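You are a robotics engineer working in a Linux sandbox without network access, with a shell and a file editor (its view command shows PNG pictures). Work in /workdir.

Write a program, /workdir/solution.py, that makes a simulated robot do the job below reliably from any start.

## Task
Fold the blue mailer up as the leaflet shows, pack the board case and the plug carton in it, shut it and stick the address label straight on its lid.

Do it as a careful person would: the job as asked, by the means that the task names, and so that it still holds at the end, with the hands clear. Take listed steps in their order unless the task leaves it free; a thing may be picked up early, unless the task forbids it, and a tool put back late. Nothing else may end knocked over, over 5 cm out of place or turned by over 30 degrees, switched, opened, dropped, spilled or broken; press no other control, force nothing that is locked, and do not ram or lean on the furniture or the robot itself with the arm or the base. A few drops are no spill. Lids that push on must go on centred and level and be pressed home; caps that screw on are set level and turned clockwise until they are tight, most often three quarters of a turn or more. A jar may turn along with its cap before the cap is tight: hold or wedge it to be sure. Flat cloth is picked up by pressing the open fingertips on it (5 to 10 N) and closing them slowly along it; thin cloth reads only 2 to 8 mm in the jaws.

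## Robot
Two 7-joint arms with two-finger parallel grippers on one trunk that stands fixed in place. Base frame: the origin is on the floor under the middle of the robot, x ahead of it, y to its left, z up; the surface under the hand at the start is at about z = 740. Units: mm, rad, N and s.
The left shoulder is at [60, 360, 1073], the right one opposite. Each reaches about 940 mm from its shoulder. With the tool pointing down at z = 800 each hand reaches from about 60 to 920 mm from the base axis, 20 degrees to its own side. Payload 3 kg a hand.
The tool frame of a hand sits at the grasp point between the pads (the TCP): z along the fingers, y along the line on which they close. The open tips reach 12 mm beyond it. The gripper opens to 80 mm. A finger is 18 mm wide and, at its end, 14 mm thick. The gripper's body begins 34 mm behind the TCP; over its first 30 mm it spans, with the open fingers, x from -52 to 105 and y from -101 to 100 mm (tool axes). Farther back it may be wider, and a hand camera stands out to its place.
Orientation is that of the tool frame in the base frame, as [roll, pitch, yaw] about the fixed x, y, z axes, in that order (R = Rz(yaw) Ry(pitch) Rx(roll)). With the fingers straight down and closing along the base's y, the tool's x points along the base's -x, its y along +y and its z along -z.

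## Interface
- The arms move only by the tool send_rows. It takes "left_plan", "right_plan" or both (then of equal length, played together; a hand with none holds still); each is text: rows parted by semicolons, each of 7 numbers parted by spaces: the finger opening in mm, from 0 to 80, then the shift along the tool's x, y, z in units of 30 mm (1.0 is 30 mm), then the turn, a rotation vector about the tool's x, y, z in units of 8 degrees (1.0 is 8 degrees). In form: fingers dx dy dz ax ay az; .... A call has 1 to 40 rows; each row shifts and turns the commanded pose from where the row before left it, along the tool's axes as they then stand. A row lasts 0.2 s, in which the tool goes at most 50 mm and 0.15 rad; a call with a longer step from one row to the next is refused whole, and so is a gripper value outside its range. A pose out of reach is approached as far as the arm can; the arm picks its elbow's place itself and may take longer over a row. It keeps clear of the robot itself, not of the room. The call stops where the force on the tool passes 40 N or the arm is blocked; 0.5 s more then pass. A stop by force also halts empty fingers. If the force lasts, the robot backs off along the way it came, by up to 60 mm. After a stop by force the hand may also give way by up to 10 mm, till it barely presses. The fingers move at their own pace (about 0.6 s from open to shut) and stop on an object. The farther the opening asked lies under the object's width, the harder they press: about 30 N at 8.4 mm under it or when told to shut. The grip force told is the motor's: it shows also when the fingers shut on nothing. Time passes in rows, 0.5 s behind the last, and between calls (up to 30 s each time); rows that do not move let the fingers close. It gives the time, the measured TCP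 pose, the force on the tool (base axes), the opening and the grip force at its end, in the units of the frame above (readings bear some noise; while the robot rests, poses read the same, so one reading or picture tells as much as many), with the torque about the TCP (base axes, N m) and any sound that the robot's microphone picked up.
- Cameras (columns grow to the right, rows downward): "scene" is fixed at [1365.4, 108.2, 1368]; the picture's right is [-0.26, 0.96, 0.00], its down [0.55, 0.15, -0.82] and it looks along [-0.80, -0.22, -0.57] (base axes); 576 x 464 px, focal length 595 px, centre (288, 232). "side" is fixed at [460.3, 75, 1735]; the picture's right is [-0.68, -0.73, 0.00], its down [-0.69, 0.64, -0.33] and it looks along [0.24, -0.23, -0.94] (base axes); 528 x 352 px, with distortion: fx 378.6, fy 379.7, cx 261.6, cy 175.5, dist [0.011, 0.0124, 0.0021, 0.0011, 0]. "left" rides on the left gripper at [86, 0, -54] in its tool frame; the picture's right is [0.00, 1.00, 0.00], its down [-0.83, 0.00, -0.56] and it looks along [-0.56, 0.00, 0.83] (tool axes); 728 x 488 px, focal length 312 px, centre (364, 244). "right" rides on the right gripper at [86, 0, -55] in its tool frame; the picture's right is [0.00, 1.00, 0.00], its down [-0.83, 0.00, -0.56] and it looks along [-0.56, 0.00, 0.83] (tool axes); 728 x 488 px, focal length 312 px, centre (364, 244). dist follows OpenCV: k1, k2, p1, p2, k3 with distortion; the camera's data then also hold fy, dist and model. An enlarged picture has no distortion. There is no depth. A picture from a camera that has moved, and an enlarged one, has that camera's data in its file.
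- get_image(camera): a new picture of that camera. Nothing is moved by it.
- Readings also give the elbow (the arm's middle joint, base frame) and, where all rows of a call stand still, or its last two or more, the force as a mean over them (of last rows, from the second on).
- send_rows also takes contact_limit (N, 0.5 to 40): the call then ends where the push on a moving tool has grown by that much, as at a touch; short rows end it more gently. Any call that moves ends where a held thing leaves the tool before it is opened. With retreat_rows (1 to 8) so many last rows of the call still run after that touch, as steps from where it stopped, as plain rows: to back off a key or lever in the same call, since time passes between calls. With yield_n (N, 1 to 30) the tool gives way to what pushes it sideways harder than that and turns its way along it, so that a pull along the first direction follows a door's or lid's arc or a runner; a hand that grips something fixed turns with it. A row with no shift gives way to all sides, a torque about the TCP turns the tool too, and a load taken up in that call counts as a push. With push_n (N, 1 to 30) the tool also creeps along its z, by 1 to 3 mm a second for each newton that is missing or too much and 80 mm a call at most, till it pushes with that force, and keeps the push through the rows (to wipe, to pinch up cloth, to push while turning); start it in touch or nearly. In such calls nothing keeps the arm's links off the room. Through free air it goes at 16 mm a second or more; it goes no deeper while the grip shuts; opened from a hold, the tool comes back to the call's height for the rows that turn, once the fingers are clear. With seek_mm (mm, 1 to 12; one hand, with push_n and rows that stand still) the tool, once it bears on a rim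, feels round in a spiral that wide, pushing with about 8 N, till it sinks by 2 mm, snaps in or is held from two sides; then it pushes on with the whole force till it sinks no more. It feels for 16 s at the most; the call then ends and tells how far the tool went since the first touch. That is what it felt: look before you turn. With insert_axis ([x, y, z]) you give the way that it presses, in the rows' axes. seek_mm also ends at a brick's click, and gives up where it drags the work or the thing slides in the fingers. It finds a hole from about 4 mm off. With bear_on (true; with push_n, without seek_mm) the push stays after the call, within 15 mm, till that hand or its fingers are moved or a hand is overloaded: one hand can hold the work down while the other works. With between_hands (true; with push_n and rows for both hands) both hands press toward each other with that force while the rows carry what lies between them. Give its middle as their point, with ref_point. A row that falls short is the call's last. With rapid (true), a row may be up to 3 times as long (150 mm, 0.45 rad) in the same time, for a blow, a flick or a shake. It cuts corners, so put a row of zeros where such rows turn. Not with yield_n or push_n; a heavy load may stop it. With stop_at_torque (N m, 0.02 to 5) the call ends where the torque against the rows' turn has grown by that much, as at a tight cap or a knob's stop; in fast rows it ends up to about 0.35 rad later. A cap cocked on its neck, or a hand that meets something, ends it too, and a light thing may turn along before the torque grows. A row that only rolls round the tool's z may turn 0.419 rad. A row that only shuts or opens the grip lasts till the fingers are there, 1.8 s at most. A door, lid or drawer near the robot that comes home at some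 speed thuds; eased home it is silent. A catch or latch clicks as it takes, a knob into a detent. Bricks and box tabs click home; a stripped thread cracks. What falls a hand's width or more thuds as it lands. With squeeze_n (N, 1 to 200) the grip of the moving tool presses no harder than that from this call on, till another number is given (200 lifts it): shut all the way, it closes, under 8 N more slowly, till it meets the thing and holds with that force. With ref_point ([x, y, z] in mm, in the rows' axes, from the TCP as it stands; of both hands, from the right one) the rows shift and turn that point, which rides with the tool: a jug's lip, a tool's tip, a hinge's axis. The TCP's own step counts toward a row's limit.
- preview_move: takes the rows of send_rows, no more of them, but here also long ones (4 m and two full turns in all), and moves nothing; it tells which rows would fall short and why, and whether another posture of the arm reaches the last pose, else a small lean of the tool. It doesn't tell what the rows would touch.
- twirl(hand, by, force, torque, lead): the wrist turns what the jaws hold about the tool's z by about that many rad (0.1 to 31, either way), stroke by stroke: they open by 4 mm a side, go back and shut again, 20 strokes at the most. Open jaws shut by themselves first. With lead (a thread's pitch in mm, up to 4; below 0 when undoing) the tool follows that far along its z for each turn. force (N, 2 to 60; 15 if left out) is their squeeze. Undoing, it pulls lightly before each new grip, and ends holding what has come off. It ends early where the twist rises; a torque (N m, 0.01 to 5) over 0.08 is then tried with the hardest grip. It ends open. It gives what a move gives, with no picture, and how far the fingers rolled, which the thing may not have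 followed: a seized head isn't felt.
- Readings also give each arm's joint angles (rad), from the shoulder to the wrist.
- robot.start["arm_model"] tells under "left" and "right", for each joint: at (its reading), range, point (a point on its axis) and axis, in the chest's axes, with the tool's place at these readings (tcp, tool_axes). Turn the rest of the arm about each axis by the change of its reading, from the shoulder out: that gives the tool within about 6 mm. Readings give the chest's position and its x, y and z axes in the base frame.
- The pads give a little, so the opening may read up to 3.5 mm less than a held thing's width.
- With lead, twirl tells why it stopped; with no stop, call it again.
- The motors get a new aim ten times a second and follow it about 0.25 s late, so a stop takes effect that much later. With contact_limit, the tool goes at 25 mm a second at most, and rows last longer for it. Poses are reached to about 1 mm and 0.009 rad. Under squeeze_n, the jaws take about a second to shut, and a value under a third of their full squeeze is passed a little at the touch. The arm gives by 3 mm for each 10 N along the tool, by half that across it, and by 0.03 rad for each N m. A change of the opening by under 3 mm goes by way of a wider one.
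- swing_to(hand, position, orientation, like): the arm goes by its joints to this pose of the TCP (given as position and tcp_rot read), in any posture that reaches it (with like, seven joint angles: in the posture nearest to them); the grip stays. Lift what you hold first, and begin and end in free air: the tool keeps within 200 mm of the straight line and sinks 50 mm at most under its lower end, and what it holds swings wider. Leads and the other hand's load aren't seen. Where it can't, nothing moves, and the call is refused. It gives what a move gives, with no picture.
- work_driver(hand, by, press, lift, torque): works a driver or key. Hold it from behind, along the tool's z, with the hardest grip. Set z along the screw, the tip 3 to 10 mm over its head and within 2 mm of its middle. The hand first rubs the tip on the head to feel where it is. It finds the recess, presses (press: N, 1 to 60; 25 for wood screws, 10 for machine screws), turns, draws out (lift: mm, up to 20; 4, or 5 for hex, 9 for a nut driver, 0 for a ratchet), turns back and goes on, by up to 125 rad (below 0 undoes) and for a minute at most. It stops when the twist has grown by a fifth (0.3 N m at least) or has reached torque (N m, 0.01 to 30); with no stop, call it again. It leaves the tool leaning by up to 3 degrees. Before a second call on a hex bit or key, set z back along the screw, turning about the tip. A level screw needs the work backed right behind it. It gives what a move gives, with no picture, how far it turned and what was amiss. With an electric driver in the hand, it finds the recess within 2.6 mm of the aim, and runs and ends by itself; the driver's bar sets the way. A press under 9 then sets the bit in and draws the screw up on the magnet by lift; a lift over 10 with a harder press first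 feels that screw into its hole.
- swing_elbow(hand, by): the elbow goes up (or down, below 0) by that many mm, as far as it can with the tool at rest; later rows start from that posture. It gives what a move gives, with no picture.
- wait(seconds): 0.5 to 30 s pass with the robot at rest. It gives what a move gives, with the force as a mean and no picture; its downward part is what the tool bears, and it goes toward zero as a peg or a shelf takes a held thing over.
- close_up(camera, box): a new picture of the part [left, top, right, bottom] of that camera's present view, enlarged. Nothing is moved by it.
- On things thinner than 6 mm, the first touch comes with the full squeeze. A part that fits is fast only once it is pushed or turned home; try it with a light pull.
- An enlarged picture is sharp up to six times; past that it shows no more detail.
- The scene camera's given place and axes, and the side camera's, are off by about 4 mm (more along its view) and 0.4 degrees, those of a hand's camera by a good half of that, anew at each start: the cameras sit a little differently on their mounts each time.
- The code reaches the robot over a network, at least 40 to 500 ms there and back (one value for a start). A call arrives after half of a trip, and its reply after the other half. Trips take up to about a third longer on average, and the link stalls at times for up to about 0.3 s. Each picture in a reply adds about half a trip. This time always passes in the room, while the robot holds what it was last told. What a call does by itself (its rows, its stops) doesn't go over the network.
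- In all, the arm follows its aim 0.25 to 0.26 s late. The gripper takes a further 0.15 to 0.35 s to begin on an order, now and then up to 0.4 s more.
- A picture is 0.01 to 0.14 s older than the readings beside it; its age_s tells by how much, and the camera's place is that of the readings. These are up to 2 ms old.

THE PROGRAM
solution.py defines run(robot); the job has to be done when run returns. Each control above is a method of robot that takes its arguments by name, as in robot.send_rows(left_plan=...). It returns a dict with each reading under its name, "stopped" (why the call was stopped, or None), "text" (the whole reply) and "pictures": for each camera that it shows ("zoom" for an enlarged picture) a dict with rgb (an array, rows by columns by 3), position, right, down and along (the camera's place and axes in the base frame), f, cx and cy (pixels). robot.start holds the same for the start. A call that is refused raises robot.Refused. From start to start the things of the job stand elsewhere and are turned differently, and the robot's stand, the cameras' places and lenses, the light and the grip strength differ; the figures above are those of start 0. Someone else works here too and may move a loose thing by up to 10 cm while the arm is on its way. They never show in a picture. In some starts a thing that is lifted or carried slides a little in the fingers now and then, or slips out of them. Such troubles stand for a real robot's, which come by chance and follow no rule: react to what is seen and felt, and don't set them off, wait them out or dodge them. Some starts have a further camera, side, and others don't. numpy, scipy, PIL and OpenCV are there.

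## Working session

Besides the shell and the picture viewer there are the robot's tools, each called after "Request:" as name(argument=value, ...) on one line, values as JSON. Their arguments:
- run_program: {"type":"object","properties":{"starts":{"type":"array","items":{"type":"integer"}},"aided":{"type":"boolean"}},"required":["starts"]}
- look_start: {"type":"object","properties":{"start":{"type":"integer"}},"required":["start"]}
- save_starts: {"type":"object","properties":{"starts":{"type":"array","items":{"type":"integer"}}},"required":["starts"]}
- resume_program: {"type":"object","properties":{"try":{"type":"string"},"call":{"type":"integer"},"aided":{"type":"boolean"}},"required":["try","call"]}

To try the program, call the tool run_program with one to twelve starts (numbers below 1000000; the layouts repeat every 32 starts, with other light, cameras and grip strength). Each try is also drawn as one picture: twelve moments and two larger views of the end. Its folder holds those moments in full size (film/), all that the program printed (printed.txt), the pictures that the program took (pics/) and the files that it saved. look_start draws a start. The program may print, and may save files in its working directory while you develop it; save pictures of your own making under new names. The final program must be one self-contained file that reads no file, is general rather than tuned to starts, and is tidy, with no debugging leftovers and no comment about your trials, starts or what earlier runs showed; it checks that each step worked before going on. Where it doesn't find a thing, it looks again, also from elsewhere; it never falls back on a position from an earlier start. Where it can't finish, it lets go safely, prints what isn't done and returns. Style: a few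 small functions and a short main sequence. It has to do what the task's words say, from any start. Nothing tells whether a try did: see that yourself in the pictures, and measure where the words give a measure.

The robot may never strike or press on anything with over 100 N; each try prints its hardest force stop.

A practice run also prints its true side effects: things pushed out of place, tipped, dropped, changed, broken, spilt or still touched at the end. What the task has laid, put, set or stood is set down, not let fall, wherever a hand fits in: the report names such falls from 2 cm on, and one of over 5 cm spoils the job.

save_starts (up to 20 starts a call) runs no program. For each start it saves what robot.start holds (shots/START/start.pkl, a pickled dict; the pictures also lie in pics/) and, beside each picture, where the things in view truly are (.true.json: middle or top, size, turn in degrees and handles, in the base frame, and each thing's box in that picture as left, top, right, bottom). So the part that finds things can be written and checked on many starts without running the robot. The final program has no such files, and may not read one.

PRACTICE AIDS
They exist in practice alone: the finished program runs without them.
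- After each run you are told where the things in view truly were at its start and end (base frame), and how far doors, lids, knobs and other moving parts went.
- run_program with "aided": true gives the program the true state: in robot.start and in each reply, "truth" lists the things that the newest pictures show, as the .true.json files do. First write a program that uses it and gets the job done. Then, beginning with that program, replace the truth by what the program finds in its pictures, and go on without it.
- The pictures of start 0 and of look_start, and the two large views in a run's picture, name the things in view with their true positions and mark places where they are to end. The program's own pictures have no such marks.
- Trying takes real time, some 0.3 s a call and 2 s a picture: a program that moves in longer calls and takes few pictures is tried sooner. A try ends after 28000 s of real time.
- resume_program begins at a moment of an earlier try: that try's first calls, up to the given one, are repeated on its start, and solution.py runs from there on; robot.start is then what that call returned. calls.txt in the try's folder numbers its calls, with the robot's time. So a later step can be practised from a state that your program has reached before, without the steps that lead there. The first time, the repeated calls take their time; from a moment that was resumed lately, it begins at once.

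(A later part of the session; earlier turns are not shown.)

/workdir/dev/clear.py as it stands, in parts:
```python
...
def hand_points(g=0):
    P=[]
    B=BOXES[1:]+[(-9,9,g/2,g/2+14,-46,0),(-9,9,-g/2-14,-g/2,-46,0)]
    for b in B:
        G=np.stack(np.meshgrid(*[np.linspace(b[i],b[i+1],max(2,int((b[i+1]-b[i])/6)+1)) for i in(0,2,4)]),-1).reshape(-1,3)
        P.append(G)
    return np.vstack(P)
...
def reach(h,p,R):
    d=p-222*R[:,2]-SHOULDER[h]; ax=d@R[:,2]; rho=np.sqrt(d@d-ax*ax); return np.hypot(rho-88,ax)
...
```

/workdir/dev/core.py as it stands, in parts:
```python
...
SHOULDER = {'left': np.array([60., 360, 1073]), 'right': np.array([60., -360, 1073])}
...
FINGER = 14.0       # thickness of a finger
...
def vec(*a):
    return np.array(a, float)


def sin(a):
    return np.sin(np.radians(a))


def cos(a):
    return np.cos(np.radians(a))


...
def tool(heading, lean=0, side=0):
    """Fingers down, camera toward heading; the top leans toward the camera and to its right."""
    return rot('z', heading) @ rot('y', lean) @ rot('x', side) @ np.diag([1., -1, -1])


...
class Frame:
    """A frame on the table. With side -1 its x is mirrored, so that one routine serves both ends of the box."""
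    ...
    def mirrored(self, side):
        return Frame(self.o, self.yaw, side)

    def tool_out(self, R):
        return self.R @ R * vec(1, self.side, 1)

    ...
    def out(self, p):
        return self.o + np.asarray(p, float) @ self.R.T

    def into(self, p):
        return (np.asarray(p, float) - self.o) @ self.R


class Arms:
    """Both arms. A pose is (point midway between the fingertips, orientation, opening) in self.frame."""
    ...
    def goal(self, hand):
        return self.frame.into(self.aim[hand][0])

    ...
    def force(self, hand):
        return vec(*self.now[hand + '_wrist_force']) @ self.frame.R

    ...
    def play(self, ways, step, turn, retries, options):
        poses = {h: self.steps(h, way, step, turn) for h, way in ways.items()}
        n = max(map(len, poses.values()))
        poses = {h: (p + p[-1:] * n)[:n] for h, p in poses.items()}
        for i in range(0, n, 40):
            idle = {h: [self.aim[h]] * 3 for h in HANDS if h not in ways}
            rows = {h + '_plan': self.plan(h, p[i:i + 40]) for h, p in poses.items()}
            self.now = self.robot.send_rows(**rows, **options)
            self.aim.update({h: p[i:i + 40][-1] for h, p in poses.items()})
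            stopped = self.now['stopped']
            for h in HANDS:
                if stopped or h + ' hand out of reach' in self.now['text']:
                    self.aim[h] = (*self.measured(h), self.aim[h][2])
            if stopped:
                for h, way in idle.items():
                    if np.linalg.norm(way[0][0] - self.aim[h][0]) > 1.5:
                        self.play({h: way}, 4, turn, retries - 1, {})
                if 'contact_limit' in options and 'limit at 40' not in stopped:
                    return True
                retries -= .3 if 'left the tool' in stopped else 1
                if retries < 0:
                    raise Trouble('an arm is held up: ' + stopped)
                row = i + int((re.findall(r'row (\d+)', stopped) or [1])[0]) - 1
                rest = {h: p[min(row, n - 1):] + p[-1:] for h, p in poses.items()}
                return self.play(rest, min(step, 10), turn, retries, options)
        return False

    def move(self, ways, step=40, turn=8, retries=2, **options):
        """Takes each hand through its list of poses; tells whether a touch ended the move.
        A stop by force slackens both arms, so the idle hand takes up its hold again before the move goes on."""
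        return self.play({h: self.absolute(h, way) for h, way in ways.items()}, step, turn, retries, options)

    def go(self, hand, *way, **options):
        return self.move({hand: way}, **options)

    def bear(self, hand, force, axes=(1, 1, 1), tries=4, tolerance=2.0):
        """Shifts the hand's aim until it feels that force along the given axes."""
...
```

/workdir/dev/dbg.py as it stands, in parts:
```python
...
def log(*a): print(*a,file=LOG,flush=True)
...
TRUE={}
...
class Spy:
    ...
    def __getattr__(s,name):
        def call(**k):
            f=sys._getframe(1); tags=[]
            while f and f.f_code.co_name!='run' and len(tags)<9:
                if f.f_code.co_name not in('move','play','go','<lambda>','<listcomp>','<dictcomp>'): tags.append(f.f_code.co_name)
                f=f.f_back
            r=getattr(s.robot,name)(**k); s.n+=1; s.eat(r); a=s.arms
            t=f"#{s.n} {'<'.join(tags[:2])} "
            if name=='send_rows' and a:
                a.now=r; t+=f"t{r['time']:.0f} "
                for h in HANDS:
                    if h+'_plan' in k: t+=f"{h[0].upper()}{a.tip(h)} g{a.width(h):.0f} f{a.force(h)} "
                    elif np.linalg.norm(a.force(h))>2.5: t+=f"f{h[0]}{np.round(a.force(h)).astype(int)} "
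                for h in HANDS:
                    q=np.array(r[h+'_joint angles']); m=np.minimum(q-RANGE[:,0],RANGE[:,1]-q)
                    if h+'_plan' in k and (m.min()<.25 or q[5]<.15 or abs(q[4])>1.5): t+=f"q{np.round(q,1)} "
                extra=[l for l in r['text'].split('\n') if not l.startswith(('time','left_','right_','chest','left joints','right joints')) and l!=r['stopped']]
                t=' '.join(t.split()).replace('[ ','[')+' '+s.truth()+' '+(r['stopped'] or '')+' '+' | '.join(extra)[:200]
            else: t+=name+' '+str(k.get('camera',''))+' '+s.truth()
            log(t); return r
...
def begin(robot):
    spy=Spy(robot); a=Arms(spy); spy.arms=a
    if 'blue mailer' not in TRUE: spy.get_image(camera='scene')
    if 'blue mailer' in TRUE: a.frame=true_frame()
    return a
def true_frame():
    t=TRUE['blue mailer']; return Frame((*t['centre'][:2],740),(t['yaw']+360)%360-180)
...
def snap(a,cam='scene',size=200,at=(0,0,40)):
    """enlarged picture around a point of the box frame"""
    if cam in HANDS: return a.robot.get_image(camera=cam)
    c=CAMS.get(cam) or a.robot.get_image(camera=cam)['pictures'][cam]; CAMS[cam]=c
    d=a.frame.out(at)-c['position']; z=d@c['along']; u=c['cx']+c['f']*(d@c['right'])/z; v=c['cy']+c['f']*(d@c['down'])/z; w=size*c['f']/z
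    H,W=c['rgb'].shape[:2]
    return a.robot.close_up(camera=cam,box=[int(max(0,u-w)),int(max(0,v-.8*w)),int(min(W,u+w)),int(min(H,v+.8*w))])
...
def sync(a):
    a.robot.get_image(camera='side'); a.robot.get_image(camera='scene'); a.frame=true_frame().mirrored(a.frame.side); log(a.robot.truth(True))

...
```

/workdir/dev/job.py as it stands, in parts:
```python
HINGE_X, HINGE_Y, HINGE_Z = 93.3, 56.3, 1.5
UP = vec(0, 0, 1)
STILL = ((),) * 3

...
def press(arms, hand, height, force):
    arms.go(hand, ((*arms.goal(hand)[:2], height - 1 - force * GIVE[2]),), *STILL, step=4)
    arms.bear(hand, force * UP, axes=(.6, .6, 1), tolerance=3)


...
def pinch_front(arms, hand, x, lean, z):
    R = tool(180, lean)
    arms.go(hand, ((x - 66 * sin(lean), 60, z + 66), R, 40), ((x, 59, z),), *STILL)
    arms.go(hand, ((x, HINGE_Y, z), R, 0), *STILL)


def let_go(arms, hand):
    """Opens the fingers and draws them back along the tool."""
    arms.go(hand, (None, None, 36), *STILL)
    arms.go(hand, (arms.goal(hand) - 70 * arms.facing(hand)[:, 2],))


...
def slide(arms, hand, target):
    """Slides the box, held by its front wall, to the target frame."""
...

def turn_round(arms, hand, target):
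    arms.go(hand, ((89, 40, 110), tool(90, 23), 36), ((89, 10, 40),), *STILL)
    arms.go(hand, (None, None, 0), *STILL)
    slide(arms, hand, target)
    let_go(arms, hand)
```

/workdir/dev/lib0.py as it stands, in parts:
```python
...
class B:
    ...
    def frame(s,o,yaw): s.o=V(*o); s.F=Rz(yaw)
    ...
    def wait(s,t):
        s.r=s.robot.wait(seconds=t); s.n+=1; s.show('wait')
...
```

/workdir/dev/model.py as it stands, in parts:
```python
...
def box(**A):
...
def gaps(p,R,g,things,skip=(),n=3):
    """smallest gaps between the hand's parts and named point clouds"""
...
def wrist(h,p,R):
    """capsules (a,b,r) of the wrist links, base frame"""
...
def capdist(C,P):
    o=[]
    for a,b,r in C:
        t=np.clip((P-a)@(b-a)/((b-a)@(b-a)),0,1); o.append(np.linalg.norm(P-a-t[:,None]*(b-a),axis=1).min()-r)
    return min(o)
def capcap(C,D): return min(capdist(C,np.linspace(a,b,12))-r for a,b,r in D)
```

Request:
resume_program(try="042_start0", call=182, aided=true)

```text
start 0: the program ran to its end; ended at 490 s after 23 calls; force stops 0; side effects: none; picture: runs/043_start0/film.png
truly, at the start (base frame, mm): blue mailer middle [619.0, -42.0, 741.0], turned -171.0 degrees; board case middle [910.0, -261.0, 748.0], turned 99.0 degrees; blue mailer inside top [619.0, -46.0, 743.0], turned -171.0 degrees; plug carton middle [837.0, -142.0, 748.0], turned -177.0 degrees; address label middle [420.0, -212.0, 815.0], turned -172.0 degrees; label feeder middle [425.0, -253.0, 777.0], turned -172.0 degrees; blue mailer right lid wing middle [542.0, -227.0, 741.0], turned to 0.0 degrees (shut 90.0, open 0.0); blue mailer right back ear middle [518.0, -143.0, 741.0], turned to 0.0 degrees (shut 90.0, open 0.0); blue mailer lid middle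 [644.0, -211.0, 741.0], turned to -0.0 degrees (shut 90.0, open 0.0); blue mailer tuck flap middle [656.0, -291.0, 741.0], turned to -0.0 degrees (shut 90.0, open 0.0); leaflet middle [695.0, -433.0, 873.0], turned 180.0 degrees; blue mailer right wall top middle [465.0, -66.0, 741.0], turned to 0.0 degrees (shut 90.0, open 0.0); blue mailer right inner wall middle [433.0, -71.0, 741.0], turned to 0.0 degrees (shut 90.0, open 0.0); blue mailer back wall middle [632.0, -128.0, 741.0], turned to -0.0 degrees (shut 90.0, open 0.0); blue mailer right outer wall middle [497.0, -61.0, 741.0], turned to -0.0 degrees (shut 90.0, open 0.0); blue mailer front wall middle [606.0, 42.0, 741.0], turned to 0.0 degrees (shut 90.0, open 0.0)
truly, at the end (base frame, mm): blue mailer middle [507.0, 21.0, 741.0], turned -128.0 degrees; board case middle [747.0, -220.0, 748.0], turned 101.0 degrees; blue mailer inside top [511.0, 18.0, 743.0], turned -128.0 degrees; plug carton middle [837.0, -142.0, 748.0], turned -177.0 degrees; address label middle [420.0, -212.0, 815.0], turned -172.0 degrees; leaflet middle [695.0, -433.0, 873.0], turned -180.0 degrees; blue mailer left lid wing middle [612.0, 71.0, 856.0], turned to 0.0 degrees (shut 90.0, open 0.0); blue mailer left wall top middle [563.0, 92.0, 801.0], turned to 86.2 degrees (shut 90.0, open 0.0); blue mailer left outer wall middle [565.0, 95.0, 771.0], turned to 89.5 degrees (shut 90.0, open 0.0); blue mailer left front ear middle [538.0, 111.0, 770.0], turned to 89.5 degrees (shut 90.0, open 0.0); blue mailer left inner wall middle [560.0, 89.0, 772.0], turned to 93.1 degrees (shut 90.0, open 0.0); blue mailer lid middle [549.0, -11.0, 855.0], turned to 1.4 degrees (shut 90.0, open 0.0); blue mailer right lid wing middle [485.0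, -93.0, 856.0], turned to 1.5 degrees (shut 90.0, open 0.0); blue mailer left back ear middle [587.0, 73.0, 769.0], turned to 89.5 degrees (shut 90.0, open 0.0); code plug middle [985.0, -145.0, 761.0], turned 180.0 degrees; blue mailer back wall middle [551.0, -13.0, 771.0], turned to 91.3 degrees (shut 90.0, open 0.0)
truly, parts that move: blue mailer right lid wing turns from 90 (shut) to 0 (open) degrees: 0 at the start, -1.3 to 1.6 on the way, 1.5 at the end; blue mailer right back ear turns from 90 (shut) to 0 (open) degrees: 0 at the start, -39.3 to 153.5 on the way, 89.5 at the end; blue mailer lid turns from 90 (shut) to 0 (open) degrees: -0 at the start, -0.1 to 2.6 on the way, 1.4 at the end; blue mailer tuck flap turns from 90 (shut) to 0 (open) degrees: -0 at the start, -0 to 0.5 on the way, 0.5 at the end; blue mailer right wall top turns from 90 (shut) to 0 (open) degrees: 0 at the start, -0.1 to 98.4 on the way, 91.7 at the end; blue mailer right inner wall turns from 90 (shut) to 0 (open) degrees: 0 at the start, 0 to 110.8 on the way, 87.6 at the end; blue mailer back wall turns from 90 (shut) to 0 (open) degrees: -0 at the start, -0 to 91.3 on the way, 91.3 at the end; blue mailer right outer wall turns from 90 (shut) to 0 (open) degrees: -0 at the start, -0 to 90.4 on the way, 89.5 at the end
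```

```bash
cd /workdir && ./lg 190
```

```text
#1 t441 L[-259.9 -0.4 199.3] g40 f[0. 0.4 0.7] B=91 F=90 Il=93 Ol=90 Tl=86 Tr=92 L[420,-212,815]/8/0 M[654,13,741]/-90/0 C[910,-261,748]/-81/0 ebl=90 efl=90 efr=90 C[837,-142,748]/3/0  
#2 t442 R[108.9 55.6 117.7] g36 f[-0.1 -0.8 0.6]   
#3 turn_round t447 R[86.3 10.3 38.8] g36 f[0.1 0.8 0.1] Ir=88  
#4 turn_round t449 R[86.3 10.4 38.8] g9 f[0.3 -0.2 -0.4] M[654,17,742]/-90/0  
#5 slide<turn_round t458 R[55.3 50.5 38.7] g9 f[1.6 0.2 2.9] q[0.9 0.6 -0. 2.1 0.9 0. -1. ] M[601,6,741]/140/0  
#6 slide<turn_round t463 R[89. 9.2 38.9] g9 f[1. 0.3 2.1] M[577,-1,742]/90/0  
#7 let_go<turn_round t465 R[88.3 9.2 38.4] g36 f[-0.2 -0.4 0.2] M[577,-1,741]/90/0  
#8 let_go<turn_round t466 R[87.1 38. 105.1] g36 f[0.6 0.3 -0.1]   
#9 t473 R[-258.9 38.7 197.7] g36 f[-0.3 -0.3 -0.1] Or=90 ebr=90  
#10 sync get_image side 
#11 sync get_image scene 
B=91 F=90 Il=93 Ir=88 Ol=90 Or=90 Tl=86 Tr=92 ebl=90 ebr=90 efl=90 efr=90 wr=-1
#12 item<drag get_image side 
#13 item<drag get_image scene 
#14 drag t478 R[903.3 -262.3 30.7] g0 f[-0.3 -0.7 -0.6]   
#15 drag t480 R[904.8 -261.4 24.3] g0 f[-2.1 -2.7 6.6]   
#16 drag t482 R[882.9 -256. 24.3] g0 f[3.7 -1.2 7. ] M[573,1,741]/89/0 C[889,-255,748]/-80/0  
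#17 drag t484 R[823. -241.5 24.3] g0 f[2.1 -1.7 6.1] q[0.7 1.1 -0.5 1.6 0.6 0. -3.2] M[547,14,741]/76/0 C[829,-241,748]/-80/0  
#18 drag t487 R[741.3 -221.1 24.5] g0 f[3.5 -1.2 7.2] q[0.8 0.9 -0.5 1.9 0.6 -0.2 -3.2] L=3 M[508,21,741]/53/0 C[748,-220,748]/-79/0 wr=2  
#19 drag t489 R[738.2 -218.2 108.2] g0 f[-0.2 0.2 0.1] q[0.9 0.8 -0.6 2. 0.5 -0. -3.2] L=1 M[507,21,741]/52/0 C[747,-220,748]/-79/0  
#20 item<drag get_image side 
#21 item<drag get_image scene 
(array([ 747., -220.,    0.]), 101.0)
#22 snap get_image scene 
#23 snap close_up scene 
```

```bash
cd /workdir
cat > dev/c4.py <<'E'
import sys; sys.path.insert(0,'/workdir/dev')
from model import *
A=dict(F=90,B=91,efl=90,efr=90,ebl=90,ebr=90,Ol=90,Or=90,Tl=90,Tr=90,Il=90,Ir=90)
def show(tag,hand,F,p,R,g,other=None,skip=(),**ang):
    B=box(**{**A,**ang})
    if F.side<0: B={k:v*vec(-1,1,1) for k,v in B.items()}
    P=F.out(np.vstack(list(B.values()))); C=wrist(hand,F.out(p),F.tool_out(R))
    o=f'{tag} {gaps(p,R,g,B,skip=("wris",)+tuple(skip),n=4)} wrist {capdist(C,P):.0f} low {min(min(a[2],b[2])-r for a,b,r in C)-740:.0f} reach {reach(hand,F.out(p),F.tool_out(R)):.0f}'
    if other:
        h2,p2,R2,g2=other; Q=vec(*p2)+hand_points(g2)@R2.T
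        o+=f' other {gaps(p,R,g,{"o":Q},skip=("wris",),n=1)} {capcap(C,wrist(h2,F.out(p2),F.tool_out(R2))):.0f}'
    print(o)
if __name__=='__main__':
  for side,hand,oh in((1,'left','right'),(-1,'right','left')):
    F=Frame((590,0,740),90,side); R=tool(0,70); n='l' if side>0 else 'r'; m='r' if side>0 else 'l'
    hold=(oh,(-25,56.3,38),tool(180,10),3)
    show('hold',oh,F,*hold[1:],skip=('fing',),**{'w'+m:95})
    for phi,x,y,g in((0,112,-112,60),(45,108,-68,60),(90,84,-50,50),(130,62,-46,34),(165,56,-50,14)):
        show(f'wing{phi}',hand,F,(x,y,118),R,g,hold,skip=(('fing','w'+n),),**{'w'+n:phi})
E
python3 dev/c4.py
```

```text
hold [(7, 'knuck+', 'F'), (7, 'knuck-', 'F'), (9, 'palm', 'L'), (16, 'palm', 'wr')] wrist 42 low 154 reach 479
wing0 [(7, 'knuck-', 'wl'), (20, 'palm', 'wl'), (30, 'fing-', 'L'), (38, 'body', 'table')] wrist 104 low 129 reach 571 other [(38, 'body', 'table')] 248
wing45 [(16, 'knuck-', 'wl'), (28, 'fing-', 'L'), (30, 'palm', 'wl'), (38, 'body', 'table')] wrist 111 low 129 reach 529 other [(38, 'body', 'table')] 243
wing90 [(21, 'fing+', 'L'), (27, 'knuck-', 'wl'), (29, 'fing-', 'L'), (35, 'knuck+', 'wl')] wrist 110 low 129 reach 514 other [(38, 'body', 'table')] 221
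wing130 [(9, 'fing+', 'L'), (12, 'knuck+', 'wl'), (12, 'knuck+', 'L'), (17, 'palm', 'L')] wrist 88 low 129 reach 514 other [(38, 'body', 'table')] 199
wing165 [(3, 'fing+', 'L'), (5, 'knuck+', 'wl'), (5, 'knuck+', 'L'), (11, 'fing-', 'L')] wrist 82 low 129 reach 519 other [(38, 'body', 'table')] 195
hold [(7, 'knuck+', 'F'), (7, 'knuck-', 'F'), (9, 'palm', 'L'), (16, 'palm', 'wl')] wrist 42 low 154 reach 479
wing0 [(7, 'knuck-', 'wr'), (20, 'palm', 'wr'), (30, 'fing-', 'L'), (38, 'body', 'table')] wrist 104 low 129 reach 571 other [(38, 'body', 'table')] 272
wing45 [(16, 'knuck-', 'wr'), (28, 'fing-', 'L'), (30, 'palm', 'wr'), (38, 'body', 'table')] wrist 111 low 129 reach 529 other [(38, 'body', 'table')] 250
wing90 [(21, 'fing+', 'L'), (27, 'knuck-', 'wr'), (29, 'fing-', 'L'), (35, 'knuck+', 'L')] wrist 110 low 129 reach 514 other [(38, 'body', 'table')] 221
wing130 [(9, 'fing+', 'L'), (12, 'knuck+', 'L'), (12, 'knuck+', 'wr'), (17, 'palm', 'L')] wrist 88 low 129 reach 514 other [(38, 'body', 'table')] 199
wing165 [(3, 'fing+', 'L'), (5, 'knuck+', 'L'), (5, 'knuck+', 'wr'), (11, 'fing-', 'L')] wrist 82 low 129 reach 519 other [(38, 'body', 'table')] 195
```

```bash
cd /workdir && python3 - <<'E'
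s=open('dev/job.py').read()
i=s.index('def turn_round')
s=s[:i]+'''def turn_round(arms, hand, *targets):
    arms.go(hand, ((89, 40, 110), tool(90, 16), 36), ((89, 20, 42),), *STILL)
    arms.go(hand, (None, None, 0), *STILL)
    for target in targets:
        slide(arms, hand, target)
    let_go(arms, hand)


def draw_nearer(arms, hand, spot):
    """Presses on an item and drags it toward the shoulder, until the hand can take it from straight above."""
    shoulder = arms.frame.into(SHOULDER[hand]) * vec(1, 1, 0)
    radius = np.linalg.norm(spot - shoulder)
    out = (spot - shoulder) / radius

    def pose(r, z):
        lean = np.interp(r, (770, 800, 840, 880), (8, 12, 25, 38))
        return shoulder + (r - 6) * out + z * UP, tool(np.degrees(np.arctan2(out[1], out[0])), -lean, -10), 0
    arms.go(hand, (pose(radius - 40, 110)[0], *pose(radius, 0)[1:]), pose(radius, 32), *STILL)
    arms.go(hand, pose(radius, 21), *STILL, step=4)
    arms.bear(hand, 6 * UP, axes=UP)
    z = arms.goal(hand)[2]
    arms.go(hand, *[pose(r, z - (radius - r) * .015) for r in np.linspace(radius, 765, 6)], *STILL, step=10)
    arms.go(hand, pose(765, 110))


def take(arms, hand, spot, heading):
    R = tool(heading, 4)
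    p = spot + 7 * vec(cos(heading), sin(heading), 0)
    arms.go(hand, (p + 110 * UP, R, 80), (p + 30 * UP,), *STILL)
    arms.go(hand, (p + 7 * UP,), *STILL, step=8)
    arms.go(hand, (None, None, 0), *STILL)
    arms.go(hand, (p + 90 * UP,), *STILL, step=20)


def put_in(arms, hand, x, width):
    side = 1 if hand == 'left' else -1
    R = tool(90, 4)
    arms.go(hand, ((side * 255, -170, 95), R), ((side * 255, 10, 95),), ((x, 10, 95),), ((x, 6, 80),), *STILL, step=30)
    arms.go(hand, ((x, 6, 24),), *STILL, step=10)
    for z in range(20, 8, -2):
        arms.go(hand, ((x, 6, z),), *STILL)
        if arms.force(hand)[2] > 3:
            break
    arms.go(hand, (None, None, width + 12), *STILL)
    arms.go(hand, ((x, 12, 110),), ((side * 255, 10, 130),))


def fold_wing(arms, hand):
    """With the hand level, the front finger swings the wing round, and the jaws then pinch it flat on the lid."""
    def front_finger(a, g):
        r, corner = (np.interp(a, (0, 90), (38, 44)), FINGER) if a <= 90 else (30, 0)
        return vec(85 + r * cos(a) + 1.5 * sin(a), -54 + r * sin(a) - 1.5 * cos(a) - corner - g / 2, 118), tool(0, 70), g
    arms.go(hand, ((230, -60, 160), tool(0, 50), 36), ((190, -104, 135), tool(0, 70)), front_finger(-20, 36), *STILL)
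    arms.go(hand, *[front_finger(a, 36) for a in range(-10, 91, 10)], *STILL, step=6)
    for a, g in ((105, 35), (120, 31), (135, 26), (150, 20), (165, 13)):
        arms.go(hand, front_finger(a, g), *STILL, step=5)
    arms.go(hand, ((55, -52, 118), None, 0), *STILL)
    arms.robot.wait(seconds=10)
    arms.go(hand, front_finger(130, 34), *STILL, front_finger(100, 40), ((130, -45, 125),), ((230, -40, 160), tool(0, 50)), step=15)


def on_flap(lid, flap, r, finger):
    """Pose in which the corner of the front (1) or rear (-1) finger touches the tuck flap r from its crease."""
    a, R = lid + flap, tool(180, 12, 12)
    touch = vec(0, -55.3 + 109 * sin(lid) + r * sin(a) - 1.5 * cos(a), 61.2 + 109 * cos(lid) + r * cos(a) + 1.5 * sin(a))
    return touch - finger * FINGER * R[:, 1], R, 0


def shut_lid(arms, holder, worker):
    arms.move({holder: [((150, 0, 120), tool(0, 36), 50), ((96, 0, 72),), *STILL],
               worker: [((-150, -60, 260), tool(180, 12, 12), 0), ((0, -90, 250),), on_flap(-8, 0, 36, 1), *STILL]})
    press(arms, holder, 62, 20)
    for lid in (10, 20, 30, 50, 84):
        arms.go(worker, *[on_flap(a, 0, 36, 1) for a in np.linspace(lid - (10 if lid < 40 else 20 if lid < 60 else 34), lid, 4)], (), (), step=10)
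    arms.go(worker, on_flap(84, 0, 35, -1), *STILL, step=8)
    for lid, flap in ((88, 15), (87, 35), (85, 50), (81, 66), (74, 80), (68, 87), (62, 94), (57, 110), (63, 110), (68, 107)):
        arms.go(worker, on_flap(lid, flap, 35, -1), *STILL, step=5)
    arms.go(worker, ((0, 85, 70),), ((0, 80, 125),), ((0, 25, 125), tool(180, 12)), *STILL, step=10)
    for z in (95, 80, 70, 64, 60, 57):
        arms.go(worker, ((0, 34, z),), *STILL, step=5)
        if arms.force(worker)[2] > 25:
            break
    arms.go(worker, ((0, 34, 130),), ((-200, 0, 200),))
    arms.go(holder, ((130, 0, 110),), ((220, 0, 200),))
'''
open('dev/job.py','w').write(s)
E
cat > dev/e3.py <<'E'
BASE=Frame((0,0,740),0)
def item(a,n):
    a.robot.get_image(camera='side'); a.robot.get_image(camera='scene'); t=TRUE[n]; return vec(*t['centre'][:2],0),t['yaw']
def run(robot):
    a=arms=begin(robot); a.frame=Frame((655,13,740),-90)
    a.go('left',((-260,0,200),tool(180)))
    a.go('right',((110,56,120),))
    turn_round(a,'right',Frame((585,5,740),-270),Frame((480,5,740),-270))
    a.go('right',((60,30,250),),((-260,0,250),tool(-90)))
    for n,x,w in(('plug carton',38,40),('board case',-32,54)):
        a.frame=BASE; p,yaw=item(a,n)
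        draw_nearer(a,'right',p)
        p,yaw=item(a,n)
        take(a,'right',p,yaw%180+180)
        a.frame=true_frame()
        put_in(a,'right',x,w)
    sync(a); snap(a,'side')
    a.frame=a.frame.mirrored(1)
    a.go('right',((-120,40,130),tool(180,10)))
    pinch_front(a,'right',-25,10,38); slide(a,'right',Frame((590,0,740),90)); a.bear('right',8*UP)
    sync(a)
    fold_wing(a,'left')
    let_go(a,'right'); a.go('right',((-230,40,160),))
    a.frame=a.frame.mirrored(-1); sync(a); snap(a)
    a.go('left',((-120,40,200),tool(180,10)))
    pinch_front(a,'left',-25,10,38); a.bear('left',8*UP)
    fold_wing(a,'right')
    let_go(a,'left'); a.go('left',((-60,60,230),),((-200,40,260),))
    sync(a); snap(a)
    shut_lid(a,'right','left')
    sync(a); snap(a)
E
./mk e3
```

```text
(no output)
```

Request:
resume_program(try="042_start0", call=182, aided=true)

```text
start 0: the program crashed; ended at 505 s after 25 calls; force stops 0; side effects: ship plugs is still touched; picture: runs/044_start0/film.png
truly, at the start (base frame, mm): blue mailer middle [619.0, -42.0, 741.0], turned -171.0 degrees; board case middle [910.0, -261.0, 748.0], turned 99.0 degrees; blue mailer inside top [619.0, -46.0, 743.0], turned -171.0 degrees; plug carton middle [837.0, -142.0, 748.0], turned -177.0 degrees; address label middle [420.0, -212.0, 815.0], turned -172.0 degrees; label feeder middle [425.0, -253.0, 777.0], turned -172.0 degrees; blue mailer right lid wing middle [542.0, -227.0, 741.0], turned to 0.0 degrees (shut 90.0, open 0.0); blue mailer right back ear middle [518.0, -143.0, 741.0], turned to 0.0 degrees (shut 90.0, open 0.0); blue mailer lid middle [644.0, -211.0, 741.0], turned to -0.0 degrees (shut 90.0, open 0.0); blue mailer tuck flap middle [656.0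, -291.0, 741.0], turned to -0.0 degrees (shut 90.0, open 0.0); leaflet middle [695.0, -433.0, 873.0], turned 180.0 degrees; blue mailer right wall top middle [465.0, -66.0, 741.0], turned to 0.0 degrees (shut 90.0, open 0.0); blue mailer right inner wall middle [433.0, -71.0, 741.0], turned to 0.0 degrees (shut 90.0, open 0.0); blue mailer back wall middle [632.0, -128.0, 741.0], turned to -0.0 degrees (shut 90.0, open 0.0); blue mailer right outer wall middle [497.0, -61.0, 741.0], turned to -0.0 degrees (shut 90.0, open 0.0); blue mailer front wall middle [606.0, 42.0, 741.0], turned to 0.0 degrees (shut 90.0, open 0.0)
truly, at the end (base frame, mm): blue mailer middle [482.0, 6.0, 741.0], turned -90.0 degrees; board case middle [910.0, -261.0, 748.0], turned 99.0 degrees; blue mailer inside top [486.0, 6.0, 743.0], turned -90.0 degrees; plug carton middle [758.0, -173.0, 832.0], turned -178.0 degrees; address label middle [420.0, -212.0, 815.0], turned -172.0 degrees; blue mailer left lid wing middle [536.0, 110.0, 856.0], turned to 0.0 degrees (shut 90.0, open 0.0); blue mailer right lid wing middle [536.0, -98.0, 856.0], turned to -1.1 degrees (shut 90.0, open 0.0); code plug middle [985.0, -145.0, 761.0], turned 180.0 degrees; leaflet middle [695.0, -433.0, 873.0], turned -180.0 degrees; knurled nut middle [983.0, -65.0, 761.0], turned -180.0 degrees; blue mailer lid middle [536.0, 6.0, 855.0], turned to 0.3 degrees (shut 90.0, open 0.0); blue mailer right wall top middle [482.0, -84.0, 800.0], turned to 91.7 degrees (shut 90.0, open 0.0); blue mailer back wall middle [538.0, 6.0, 771.0], turned to 91.3 degrees (shut 90.0, open 0.0); blue mailer left wall top middle [482.0, 96.0, 801.0], turned to 86.5 degrees (shut 90.0, open 0.0); blue mailer right outer wall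 middle [482.0, -88.0, 771.0], turned to 89.5 degrees (shut 90.0, open 0.0); blue mailer right inner wall middle [482.0, -80.0, 771.0], turned to 87.6 degrees (shut 90.0, open 0.0)
truly, parts that move: blue mailer right lid wing turns from 90 (shut) to 0 (open) degrees: 0 at the start, -1.1 to 0 on the way, -1.1 at the end; blue mailer right back ear turns from 90 (shut) to 0 (open) degrees: 0 at the start, 0 to 89.5 on the way, 89.5 at the end; blue mailer lid turns from 90 (shut) to 0 (open) degrees: -0 at the start, -0 to 0.3 on the way, 0.3 at the end; blue mailer tuck flap turns from 90 (shut) to 0 (open) degrees: -0 at the start, -0 to 0.5 on the way, 0.5 at the end; blue mailer right wall top turns from 90 (shut) to 0 (open) degrees: 0 at the start, 0 to 91.7 on the way, 91.7 at the end; blue mailer right inner wall turns from 90 (shut) to 0 (open) degrees: 0 at the start, 0 to 87.6 on the way, 87.6 at the end; blue mailer back wall turns from 90 (shut) to 0 (open) degrees: -0 at the start, -0 to 91.3 on the way, 91.3 at the end; blue mailer right outer wall turns from 90 (shut) to 0 (open) degrees: -0 at the start, -0 to 89.5 on the way, 89.5 at the end
Traceback (most recent call last):
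  File "solution.py", line 517, in run
    put_in(a,'right',x,w)
    ~~~~~~^^^^^^^^^^^^^^^
  File "solution.py", line 386, in put_in
    arms.go(hand, ((side * 255, -170, 95), R), ((side * 255, 10, 95),), ((x, 10, 95),), ((x, 6, 80),), *STILL, step=30)
    ~~~~~~~^^^^^^^^^^^^^^^^^^^^^^^^^^^^^^^^^^^^^^^^^^^^^^^^^^^^^^^^^^^^^^^^^^^^^^^^^^^^^^^^^^^^^^^^^^^^^^^^^^^^^^^^^^^^
  File "solution.py", line 160, in go
    return self.move({hand: way}, **options)
           ~~~~~~~~~^^^^^^^^^^^^^^^^^^^^^^^^
  File "solution.py", line 157, in move
    return self.play({h: self.absolute(h, way) for h, way in ways.items()}, step, turn, retries, options)
           ~~~~~~~~~^^^^^^^^^^^^^^^^^^^^^^^^^^^^^^^^^^^^^^^^^^^^^^^^^^^^^^^^^^^^^^^^^^^^^^^^^^^^^^^^^^^^^
  File "solution.py", line 151, in play
    return self.play(rest, min(step, 10), turn, retries, options)
           ~~~~~~~~~^^^^^^^^^^^^^^^^^^^^^^^^^^^^^^^^^^^^^^^^^^^^^
  File "solution.py", line 151, in play
    return self.play(rest, min(step, 10), turn, retries, options)
           ~~~~~~~~~^^^^^^^^^^^^^^^^^^^^^^^^^^^^^^^^^^^^^^^^^^^^^
  File "solution.py", line 148, in play
    raise Trouble('an arm is held up: ' + stopped)
<run_path>.Trouble: an arm is held up: stopped in row 2 (right hand): the arm was blocked; the commanded pose is now the measured one
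```

```bash
cd /workdir && ./lg 170 | grep -v get_image
```

```text
#1 t441 L[-260.4 -0.5 200. ] g40 f[-0.2 0.5 0.7] B=91 F=90 Il=93 Ir=88 Ol=90 Or=90 Tl=86 Tr=92 L[420,-212,815]/8/0 M[654,13,741]/-90/0 C[910,-261,748]/-81/0 efr=90 C[837,
#2 t442 R[109.1 55.4 117.7] g36 f[0.4 0.3 -0.3]   
#3 turn_round t447 R[88.1 19.6 41.2] g36 f[0.1 0.8 0.1]   
#4 turn_round t449 R[88.1 19.6 41.3] g9 f[0.2 -0.3 -0.3] M[654,15,742]/-90/0  
#5 slide<turn_round t458 R[46. 58.9 41.1] g9 f[-0.7 0.2 1.8] M[608,9,742]/140/0  
#6 slide<turn_round t462 R[88.5 18.7 41.2] g9 f[-0.9 0.5 4.2] M[586,3,742]/90/0  
#7 slide<turn_round t466 R[91.3 17.6 41.1] g9 f[-1.7 -1.2 2.9] M[482,6,742]/90/0  
#8 let_go<turn_round t467 R[92. 18.4 40.8] g36 f[0.7 -0.5 -0.9] M[482,6,741]/90/0  
#9 let_go<turn_round t469 R[92.6 35.4 106.3] g36 f[0. 0. -0.8]   
#10 t475 R[-258.7 -1.5 247. ] g36 f[-0.1 0.5 -0.5] ebr=90  
#13 draw_nearer t480 R[831.1 -145.4 28.1] g0 f[-0.8 0.3 -0.4] q[2.9 -1.5 -2. 1.1 -1.5 1.1 -2.5]   
#14 draw_nearer t482 R[831.3 -143.4 20.5] g0 f[-2.6 0.6 6. ] q[2.9 -1.5 -2. 1.1 -1.6 1.1 -2.5]   
#15 draw_nearer t484 R[790.6 -154.7 19.6] g0 f[0.9 0.5 2.1] q[2.8 -1.4 -2. 1.3 -1.5 1.2 -2.5] C[796,-153,748]/2/0  
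#16 draw_nearer t486 R[789.2 -154.4 107.4] g0 f[-0.5 0.7 0.2] q[2.7 -1.3 -1.9 1.3 -1.5 1.3 -2.5] C[795,-153,748]/2/0  
#19 take t494 R[787.1 -151.8 26.2] g80 f[-0.6 -0.9 -0.4] q[2.8 -1.4 -2.1 1.2 -1.3 1.1 0.7]   
#20 take t496 R[788.2 -152.2 4.3] g80 f[-0.3 -0.1 0.2] q[2.8 -1.4 -2.1 1.2 -1.3 1.1 0.7]   
#21 take t498 R[788.3 -152.3 4.5] g39 f[0.4 -0.3 -0.2] q[2.8 -1.4 -2.1 1.2 -1.3 1.1 0.7] C[795,-152,748]/2/0  
#22 take t501 R[788.5 -154.5 88.8] g39 f[-1.1 0.5 -0.3] q[2.7 -1.3 -2. 1.2 -1.2 1.2 0.7] C[796,-154,832]/2/0  
#23 put_in t502 R[-181.2 -271.2 87.5] g39 f[1. -0.1 0.5] C[760,-175,831]/2/1 stopped in row 3 (right hand): the arm was blocked (forearm on something outside); the comman
#24 put_in t503 R[-181.2 -270.9 87.5] g39 f[0. -0.4 0.7]  stopped in row 1 (right hand): the arm was blocked; the commanded pose is now the measured one the right forearm
#25 put_in t504 R[-179. -268.6 88.3] g39 f[-0.1 -0.2 -0.8] C[758,-173,832]/2/1 stopped in row 2 (right hand): the arm was blocked; the commanded pose is now the measured 
```

```bash
cd /workdir && python3 - <<'E'
s=open('dev/dbg.py').read()
s=s.replace("(m.min()<.25 or q[5]<.15 or abs(q[4])>1.5)","(m.min()<.25 or abs(q[2])>.6 or q[1]<.1 or QLOG)").replace("TRUE={}","TRUE={}; QLOG=[]")
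open('dev/dbg.py','w').write(s)
E
cp dev/e3.py dev/e4.py
cat > dev/e3.py <<'E'
def run(robot):
    a=arms=begin(robot); a.frame=Frame((480,5,740),90); QLOG.append(1)
    a.go('right',(),())
    log(a.now['text'])
    a.go('right',((60,30,250),))
    for k in np.linspace(0,1,6)[1:]:
        a.go('right',((60-320*k,30-30*k,250),tool(90+180*k)))
    a.frame=Frame((0,0,740),0)
    for k in np.linspace(0,1,5)[1:]:
        a.go('right',((480+300*k,-255+100*k,250-140*k),tool(0)))
E
./mk e3; sed -n 180,195p runs/044_start0/calls.txt | cut -c1-60
```

```text
180 435.6 s get_image
181 435.9 s get_image
182 437.8 s close_up
183 440.9 s send_rows
184 441.9 s send_rows
185 446.9 s send_rows
186 449.0 s send_rows
187 457.8 s send_rows
188 462.1 s send_rows
189 465.5 s send_rows
190 467.4 s send_rows
191 468.6 s send_rows
192 475.1 s send_rows
193 475.3 s get_image
194 475.7 s get_image
195 479.6 s send_rows
```

Request:
resume_program(try="044_start0", call=191, aided=true)

```text
start 0: the program crashed; ended at 481 s after 7 calls; force stops 0; side effects: none; picture: runs/045_start0/film.png
truly, at the start (base frame, mm): blue mailer middle [619.0, -42.0, 741.0], turned -171.0 degrees; board case middle [910.0, -261.0, 748.0], turned 99.0 degrees; blue mailer inside top [619.0, -46.0, 743.0], turned -171.0 degrees; plug carton middle [837.0, -142.0, 748.0], turned -177.0 degrees; address label middle [420.0, -212.0, 815.0], turned -172.0 degrees; label feeder middle [425.0, -253.0, 777.0], turned -172.0 degrees; blue mailer right lid wing middle [542.0, -227.0, 741.0], turned to 0.0 degrees (shut 90.0, open 0.0); blue mailer right back ear middle [518.0, -143.0, 741.0], turned to 0.0 degrees (shut 90.0, open 0.0); blue mailer lid middle [644.0, -211.0, 741.0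], turned to -0.0 degrees (shut 90.0, open 0.0); blue mailer tuck flap middle [656.0, -291.0, 741.0], turned to -0.0 degrees (shut 90.0, open 0.0); leaflet middle [695.0, -433.0, 873.0], turned 180.0 degrees; blue mailer right wall top middle [465.0, -66.0, 741.0], turned to 0.0 degrees (shut 90.0, open 0.0); blue mailer right inner wall middle [433.0, -71.0, 741.0], turned to 0.0 degrees (shut 90.0, open 0.0); blue mailer back wall middle [632.0, -128.0, 741.0], turned to -0.0 degrees (shut 90.0, open 0.0); blue mailer right outer wall middle [497.0, -61.0, 741.0], turned to -0.0 degrees (shut 90.0, open 0.0); blue mailer front wall middle [606.0, 42.0, 741.0], turned to 0.0 degrees (shut 90.0, open 0.0)
truly, at the end (base frame, mm): blue mailer middle [482.0, 6.0, 741.0], turned -90.0 degrees; board case middle [910.0, -261.0, 748.0], turned 99.0 degrees; blue mailer inside top [486.0, 6.0, 743.0], turned -90.0 degrees; plug carton middle [837.0, -142.0, 748.0], turned -177.0 degrees; address label middle [420.0, -212.0, 815.0], turned -172.0 degrees; blue mailer tuck flap middle [533.0, 6.0, 936.0], turned to 0.5 degrees (shut 90.0, open 0.0); blue mailer right lid wing middle [536.0, -98.0, 856.0], turned to -1.1 degrees (shut 90.0, open 0.0); blue mailer right wall top middle [482.0, -84.0, 800.0], turned to 91.7 degrees (shut 90.0, open 0.0); blue mailer lid middle [536.0, 6.0, 855.0], turned to 0.3 degrees (shut 90.0, open 0.0); blue mailer left lid wing middle [536.0, 110.0, 856.0], turned to 0.0 degrees (shut 90.0, open 0.0); blue mailer right outer wall middle [482.0, -87.0, 771.0], turned to 89.5 degrees (shut 90.0, open 0.0); blue mailer right inner wall middle [482.0, -80.0, 771.0], turned to 87.6 degrees (shut 90.0, open 0.0); label feeder middle [425.0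, -253.0, 777.0], turned -172.0 degrees; blue mailer front wall middle [426.0, 6.0, 771.0], turned to 90.3 degrees (shut 90.0, open 0.0); blue mailer back wall middle [538.0, 6.0, 771.0], turned to 91.3 degrees (shut 90.0, open 0.0); blue mailer left wall top middle [482.0, 96.0, 801.0], turned to 86.5 degrees (shut 90.0, open 0.0)
truly, parts that move: blue mailer right lid wing turns from 90 (shut) to 0 (open) degrees: 0 at the start, -1.1 to 0 on the way, -1.1 at the end; blue mailer right back ear turns from 90 (shut) to 0 (open) degrees: 0 at the start, 0 to 89.5 on the way, 89.5 at the end; blue mailer lid turns from 90 (shut) to 0 (open) degrees: -0 at the start, -0 to 0.3 on the way, 0.3 at the end; blue mailer tuck flap turns from 90 (shut) to 0 (open) degrees: -0 at the start, -0 to 0.5 on the way, 0.5 at the end; blue mailer right wall top turns from 90 (shut) to 0 (open) degrees: 0 at the start, 0 to 91.7 on the way, 91.7 at the end; blue mailer right inner wall turns from 90 (shut) to 0 (open) degrees: 0 at the start, 0 to 87.6 on the way, 87.6 at the end; blue mailer back wall turns from 90 (shut) to 0 (open) degrees: -0 at the start, -0 to 91.3 on the way, 91.3 at the end; blue mailer right outer wall turns from 90 (shut) to 0 (open) degrees: -0 at the start, -0 to 89.5 on the way, 89.5 at the end
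Traceback (most recent call last):
  File "solution.py", line 508, in run
    a.go('right',((60-320*k,30-30*k,250),tool(90+180*k)))
    ~~~~^^^^^^^^^^^^^^^^^^^^^^^^^^^^^^^^^^^^^^^^^^^^^^^^^
  File "solution.py", line 160, in go
    return self.move({hand: way}, **options)
           ~~~~~~~~~^^^^^^^^^^^^^^^^^^^^^^^^
  File "solution.py", line 157, in move
    return self.play({h: self.absolute(h, way) for h, way in ways.items()}, step, turn, retries, options)
           ~~~~~~~~~^^^^^^^^^^^^^^^^^^^^^^^^^^^^^^^^^^^^^^^^^^^^^^^^^^^^^^^^^^^^^^^^^^^^^^^^^^^^^^^^^^^^^
  File "solution.py", line 151, in play
    return self.play(rest, min(step, 10), turn, retries, options)
           ~~~~~~~~~^^^^^^^^^^^^^^^^^^^^^^^^^^^^^^^^^^^^^^^^^^^^^
  File "solution.py", line 151, in play
    return self.play(rest, min(step, 10), turn, retries, options)
           ~~~~~~~~~^^^^^^^^^^^^^^^^^^^^^^^^^^^^^^^^^^^^^^^^^^^^^
  File "solution.py", line 148, in play
    raise Trouble('an arm is held up: ' + stopped)
<run_path>.Trouble: an arm is held up: stopped in row 2 (right hand): the arm was blocked (forearm on something outside); the commanded pose is now the measured one
```

```bash
cd /workdir && ./lg 150 | grep -v get_image
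```

```text
#1 t470 R[92.6 35. 106.8] g37 f[-0.1 -0.6 0.2] q[1.8 0.7 -0.9 2.1 0.6 0.5 0.6] B=91 F=90 Il=93 Ir=88 Ol=90 Tl=86 Tr=92 L[420,-212,815]/8/0 M[482,6,741
time: 469.7
left_position: [654.6, 272.6, 952.0]
left_tcp_rot: [3.141, 0.002, 1.569]
left_wrist_force: [0.4, 0.6, -0.8]
left_mean force: [-0.05, -0.06, 0.14]
left_moment: [0.02, 0.0, 0.03]
left_grip_width: 40.0
left_finger_force: 0.2
left_joint angles: [-0.719, 0.473, 0.934, 1.981, -0.475, 0.922, -1.114]
left_elbow: [244.9, 433.9, 1332.5]
right_position: [441.7, 97.6, 858.3]
right_tcp_rot: [-3.14, 0.278, 3.138]
right_wrist_force: [0.6, -0.1, 0.2]
right_mean force: [0.01, -0.01, -0.13]
right_moment: [-0.04, 0.0, 0.04]
right_grip_width: 36.6
right_finger_force: 0.0
right_joint angles: [1.831, 0.67, -0.894, 2.143, 0.592, 0.473, 0.574]
right_elbow: [61.2, -113.8, 1290.5]
right joints allow a turn about the tool's z of: [1.745, -5.061]
chest position: [-0.1, 0.1, 1073.2]
chest axes: [[1.0, 0.0, 0.0], [0.0, 1.0, 0.0], [0.0, 0.0, 1.0]]
#2 t471 R[59. 29.6 255.1] g37 f[0.1 0.1 -0.4] q[2.2 0.4 -1.4 2.2 0.3 0.7 0.7]   
#3 t473 R[-4.7 25.6 252.4] g37 f[0.3 0.5 0.2] q[2. 0.1 -1.3 2.2 0.2 0.9 -0. ] Or=90  
#4 t475 R[-69.2 20.5 250.9] g37 f[-0.1 0.1 0.3] q[2. -0.3 -1.3 2.3 -0.3 0.9 -0.4] ebr=90  
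#5 t478 R[-117.5 15.8 251.4] g37 f[1. 0.4 0.1] q[1.8 -0.4 -1.2 2.4 -0.5 1. -0.8]  stopped in row 5 (right hand): the arm was blocked (forearm on somet
#6 t479 R[-125.6 13.4 250.4] g37 f[-0.4 -0.1 0.2] q[1.8 -0.4 -1.3 2.4 -0.5 1. -0.9]  stopped in row 3 (right hand): the arm was blocked (forearm on so
#7 t481 R[-127.9 13.9 250. ] g37 f[0.6 -0.2 -0.3] q[1.8 -0.4 -1.2 2.4 -0.5 1. -1. ]  stopped in row 2 (right hand): the arm was blocked (forearm on so
```

```bash
cd /workdir && python3 - <<'E'
s=open('dev/core.py').read()
s=s.replace('''        for i in range(0, n, 40):
            idle''','''        for i in range(0, n, ROWS):
            idle''').replace("p[i:i + 40]","p[i:i + ROWS]")
s=s.replace('''                return self.play(rest, min(step, 10), turn, retries, options)
        return False
''','''                return self.play(rest, min(step, 10), turn, retries, options)
            for h in ways:
                self.raise_elbow(h)
        return False

    def raise_elbow(self, hand):
        """Turning the tool makes the elbow wander sideways; a free hand's elbow is brought back up."""
        p, R = self.aim[hand][:2]
        across = np.cross(p - 222 * R[:, 2] - SHOULDER[hand], UP)
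        aside = (self.now[hand + '_elbow'] - SHOULDER[hand]) @ across / np.linalg.norm(across)
        if abs(aside) > 70 and np.linalg.norm(self.force(hand)) < 5:
            self.now = self.robot.swing_elbow(hand=hand, by=200)
''')
s=s.replace("GIVE =","ROWS = 24           # rows sent in one call\nUP = np.array([0., 0, 1])\nGIVE =")
open('dev/core.py','w').write(s)
s=open('dev/job.py').read()
s=s.replace("UP = vec(0, 0, 1)\n","")
open('dev/job.py','w').write(s)
s=open('dev/dbg.py').read()
s=s.replace("""            else: t+=name""","""            elif name=='swing_elbow': h=k['hand']; t+=f"elbow {h} t{r['time']:.0f} {np.round(a.now[h+'_joint angles'],1)} -> {np.round(r[h+'_joint angles'],1)} {r['stopped'] or ''}"
            else: t+=name""")
open('dev/dbg.py','w').write(s)
s=open('dev/e4.py').read()
s=s.replace("a.go('right',((60,30,250),),((-260,0,250),tool(-90)))","a.go('right',((60,30,115),tool(90,5)),((-255,10,115),),((-255,-170,115),))")
open('dev/e4.py','w').write(s)
E
./mk e4
```

```text
(no output)
```

Request:
resume_program(try="042_start0", call=182, aided=true)

```text
start 0: the program ran to its end; ended at 760 s after 149 calls; force stops 0; side effects: none; picture: runs/046_start0/film.png
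truly, at the start (base frame, mm): blue mailer middle [619.0, -42.0, 741.0], turned -171.0 degrees; board case middle [910.0, -261.0, 748.0], turned 99.0 degrees; blue mailer inside top [619.0, -46.0, 743.0], turned -171.0 degrees; plug carton middle [837.0, -142.0, 748.0], turned -177.0 degrees; address label middle [420.0, -212.0, 815.0], turned -172.0 degrees; label feeder middle [425.0, -253.0, 777.0], turned -172.0 degrees; blue mailer right lid wing middle [542.0, -227.0, 741.0], turned to 0.0 degrees (shut 90.0, open 0.0); blue mailer right back ear middle [518.0, -143.0, 741.0], turned to 0.0 degrees (shut 90.0, open 0.0); blue mailer lid middle [644.0, -211.0, 741.0], turned to -0.0 degrees (shut 90.0, open 0.0); blue mailer tuck flap middle [656.0, -291.0, 741.0], turned to -0.0 degrees (shut 90.0, open 0.0); leaflet middle [695.0, -433.0, 873.0], turned 180.0 degrees; blue mailer right wall top middle [465.0, -66.0, 741.0], turned to 0.0 degrees (shut 90.0, open 0.0); blue mailer right inner wall middle [433.0, -71.0, 741.0], turned to 0.0 degrees (shut 90.0, open 0.0); blue mailer back wall middle [632.0, -128.0, 741.0], turned to -0.0 degrees (shut 90.0, open 0.0); blue mailer right outer wall middle [497.0, -61.0, 741.0], turned to -0.0 degrees (shut 90.0, open 0.0); blue mailer front wall middle [606.0, 42.0, 741.0], turned to 0.0 degrees (shut 90.0, open 0.0)
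truly, at the end (base frame, mm): blue mailer middle [592.0, 1.0, 741.0], turned -91.0 degrees; blue mailer inside top [596.0, 1.0, 743.0], turned -91.0 degrees; address label middle [420.0, -212.0, 815.0], turned -172.0 degrees; blue mailer left lid wing middle [590.0, 81.0, 814.0], turned to 95.1 degrees (shut 90.0, open 0.0); blue mailer left wall top middle [594.0, 91.0, 801.0], turned to 87.0 degrees (shut 90.0, open 0.0); blue mailer right lid wing middle [588.0, -76.0, 814.0], turned to 102.9 degrees (shut 90.0, open 0.0); blue mailer right wall top middle [591.0, -89.0, 800.0], turned to 91.3 degrees (shut 90.0, open 0.0); blue mailer left outer wall middle [594.0, 94.0, 771.0], turned to 89.5 degrees (shut 90.0, open 0.0); blue mailer left inner wall middle [594.0, 87.0, 772.0], turned to 92.3 degrees (shut 90.0, open 0.0); blue mailer left back ear middle [625.0, 90.0, 769.0], turned to 89.5 degrees (shut 90.0, open 0.0); blue mailer tuck flap middle [533.0, 2.0, 872.0], turned to 12.4 degrees (shut 90.0, open 0.0); blue mailer right outer wall middle [591.0, -93.0, 771.0], turned to 89.5 degrees (shut 90.0, open 0.0); blue mailer right inner wall middle [591.0, -86.0, 771.0], turned to 88.1 degrees (shut 90.0, open 0.0); blue mailer lid middle [602.0, 1.0, 831.0], turned to 54.6 degrees (shut 90.0, open 0.0); label feeder middle [425.0, -253.0, 777.0], turned -172.0 degrees; leaflet middle [694.0, -435.0, 873.0], turned 180.0 degrees
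truly, parts that move: blue mailer right lid wing turns from 90 (shut) to 0 (open) degrees: 0 at the start, -1.1 to 172 on the way, 102.9 at the end; blue mailer right back ear turns from 90 (shut) to 0 (open) degrees: 0 at the start, 0 to 89.6 on the way, 89.5 at the end; blue mailer lid turns from 90 (shut) to 0 (open) degrees: -0 at the start, -2.4 to 88.1 on the way, 54.6 at the end; blue mailer tuck flap turns from 90 (shut) to 0 (open) degrees: -0 at the start, -0 to 38 on the way, 12.4 at the end; blue mailer right wall top turns from 90 (shut) to 0 (open) degrees: 0 at the start, 0 to 91.7 on the way, 91.3 at the end; blue mailer right inner wall turns from 90 (shut) to 0 (open) degrees: 0 at the start, 0 to 88.1 on the way, 88.1 at the end; blue mailer back wall turns from 90 (shut) to 0 (open) degrees: -0 at the start, -0 to 91.3 on the way, 91.3 at the end; blue mailer right outer wall turns from 90 (shut) to 0 (open) degrees: -0 at the start, -0 to 90.1 on the way, 89.5 at the end
```

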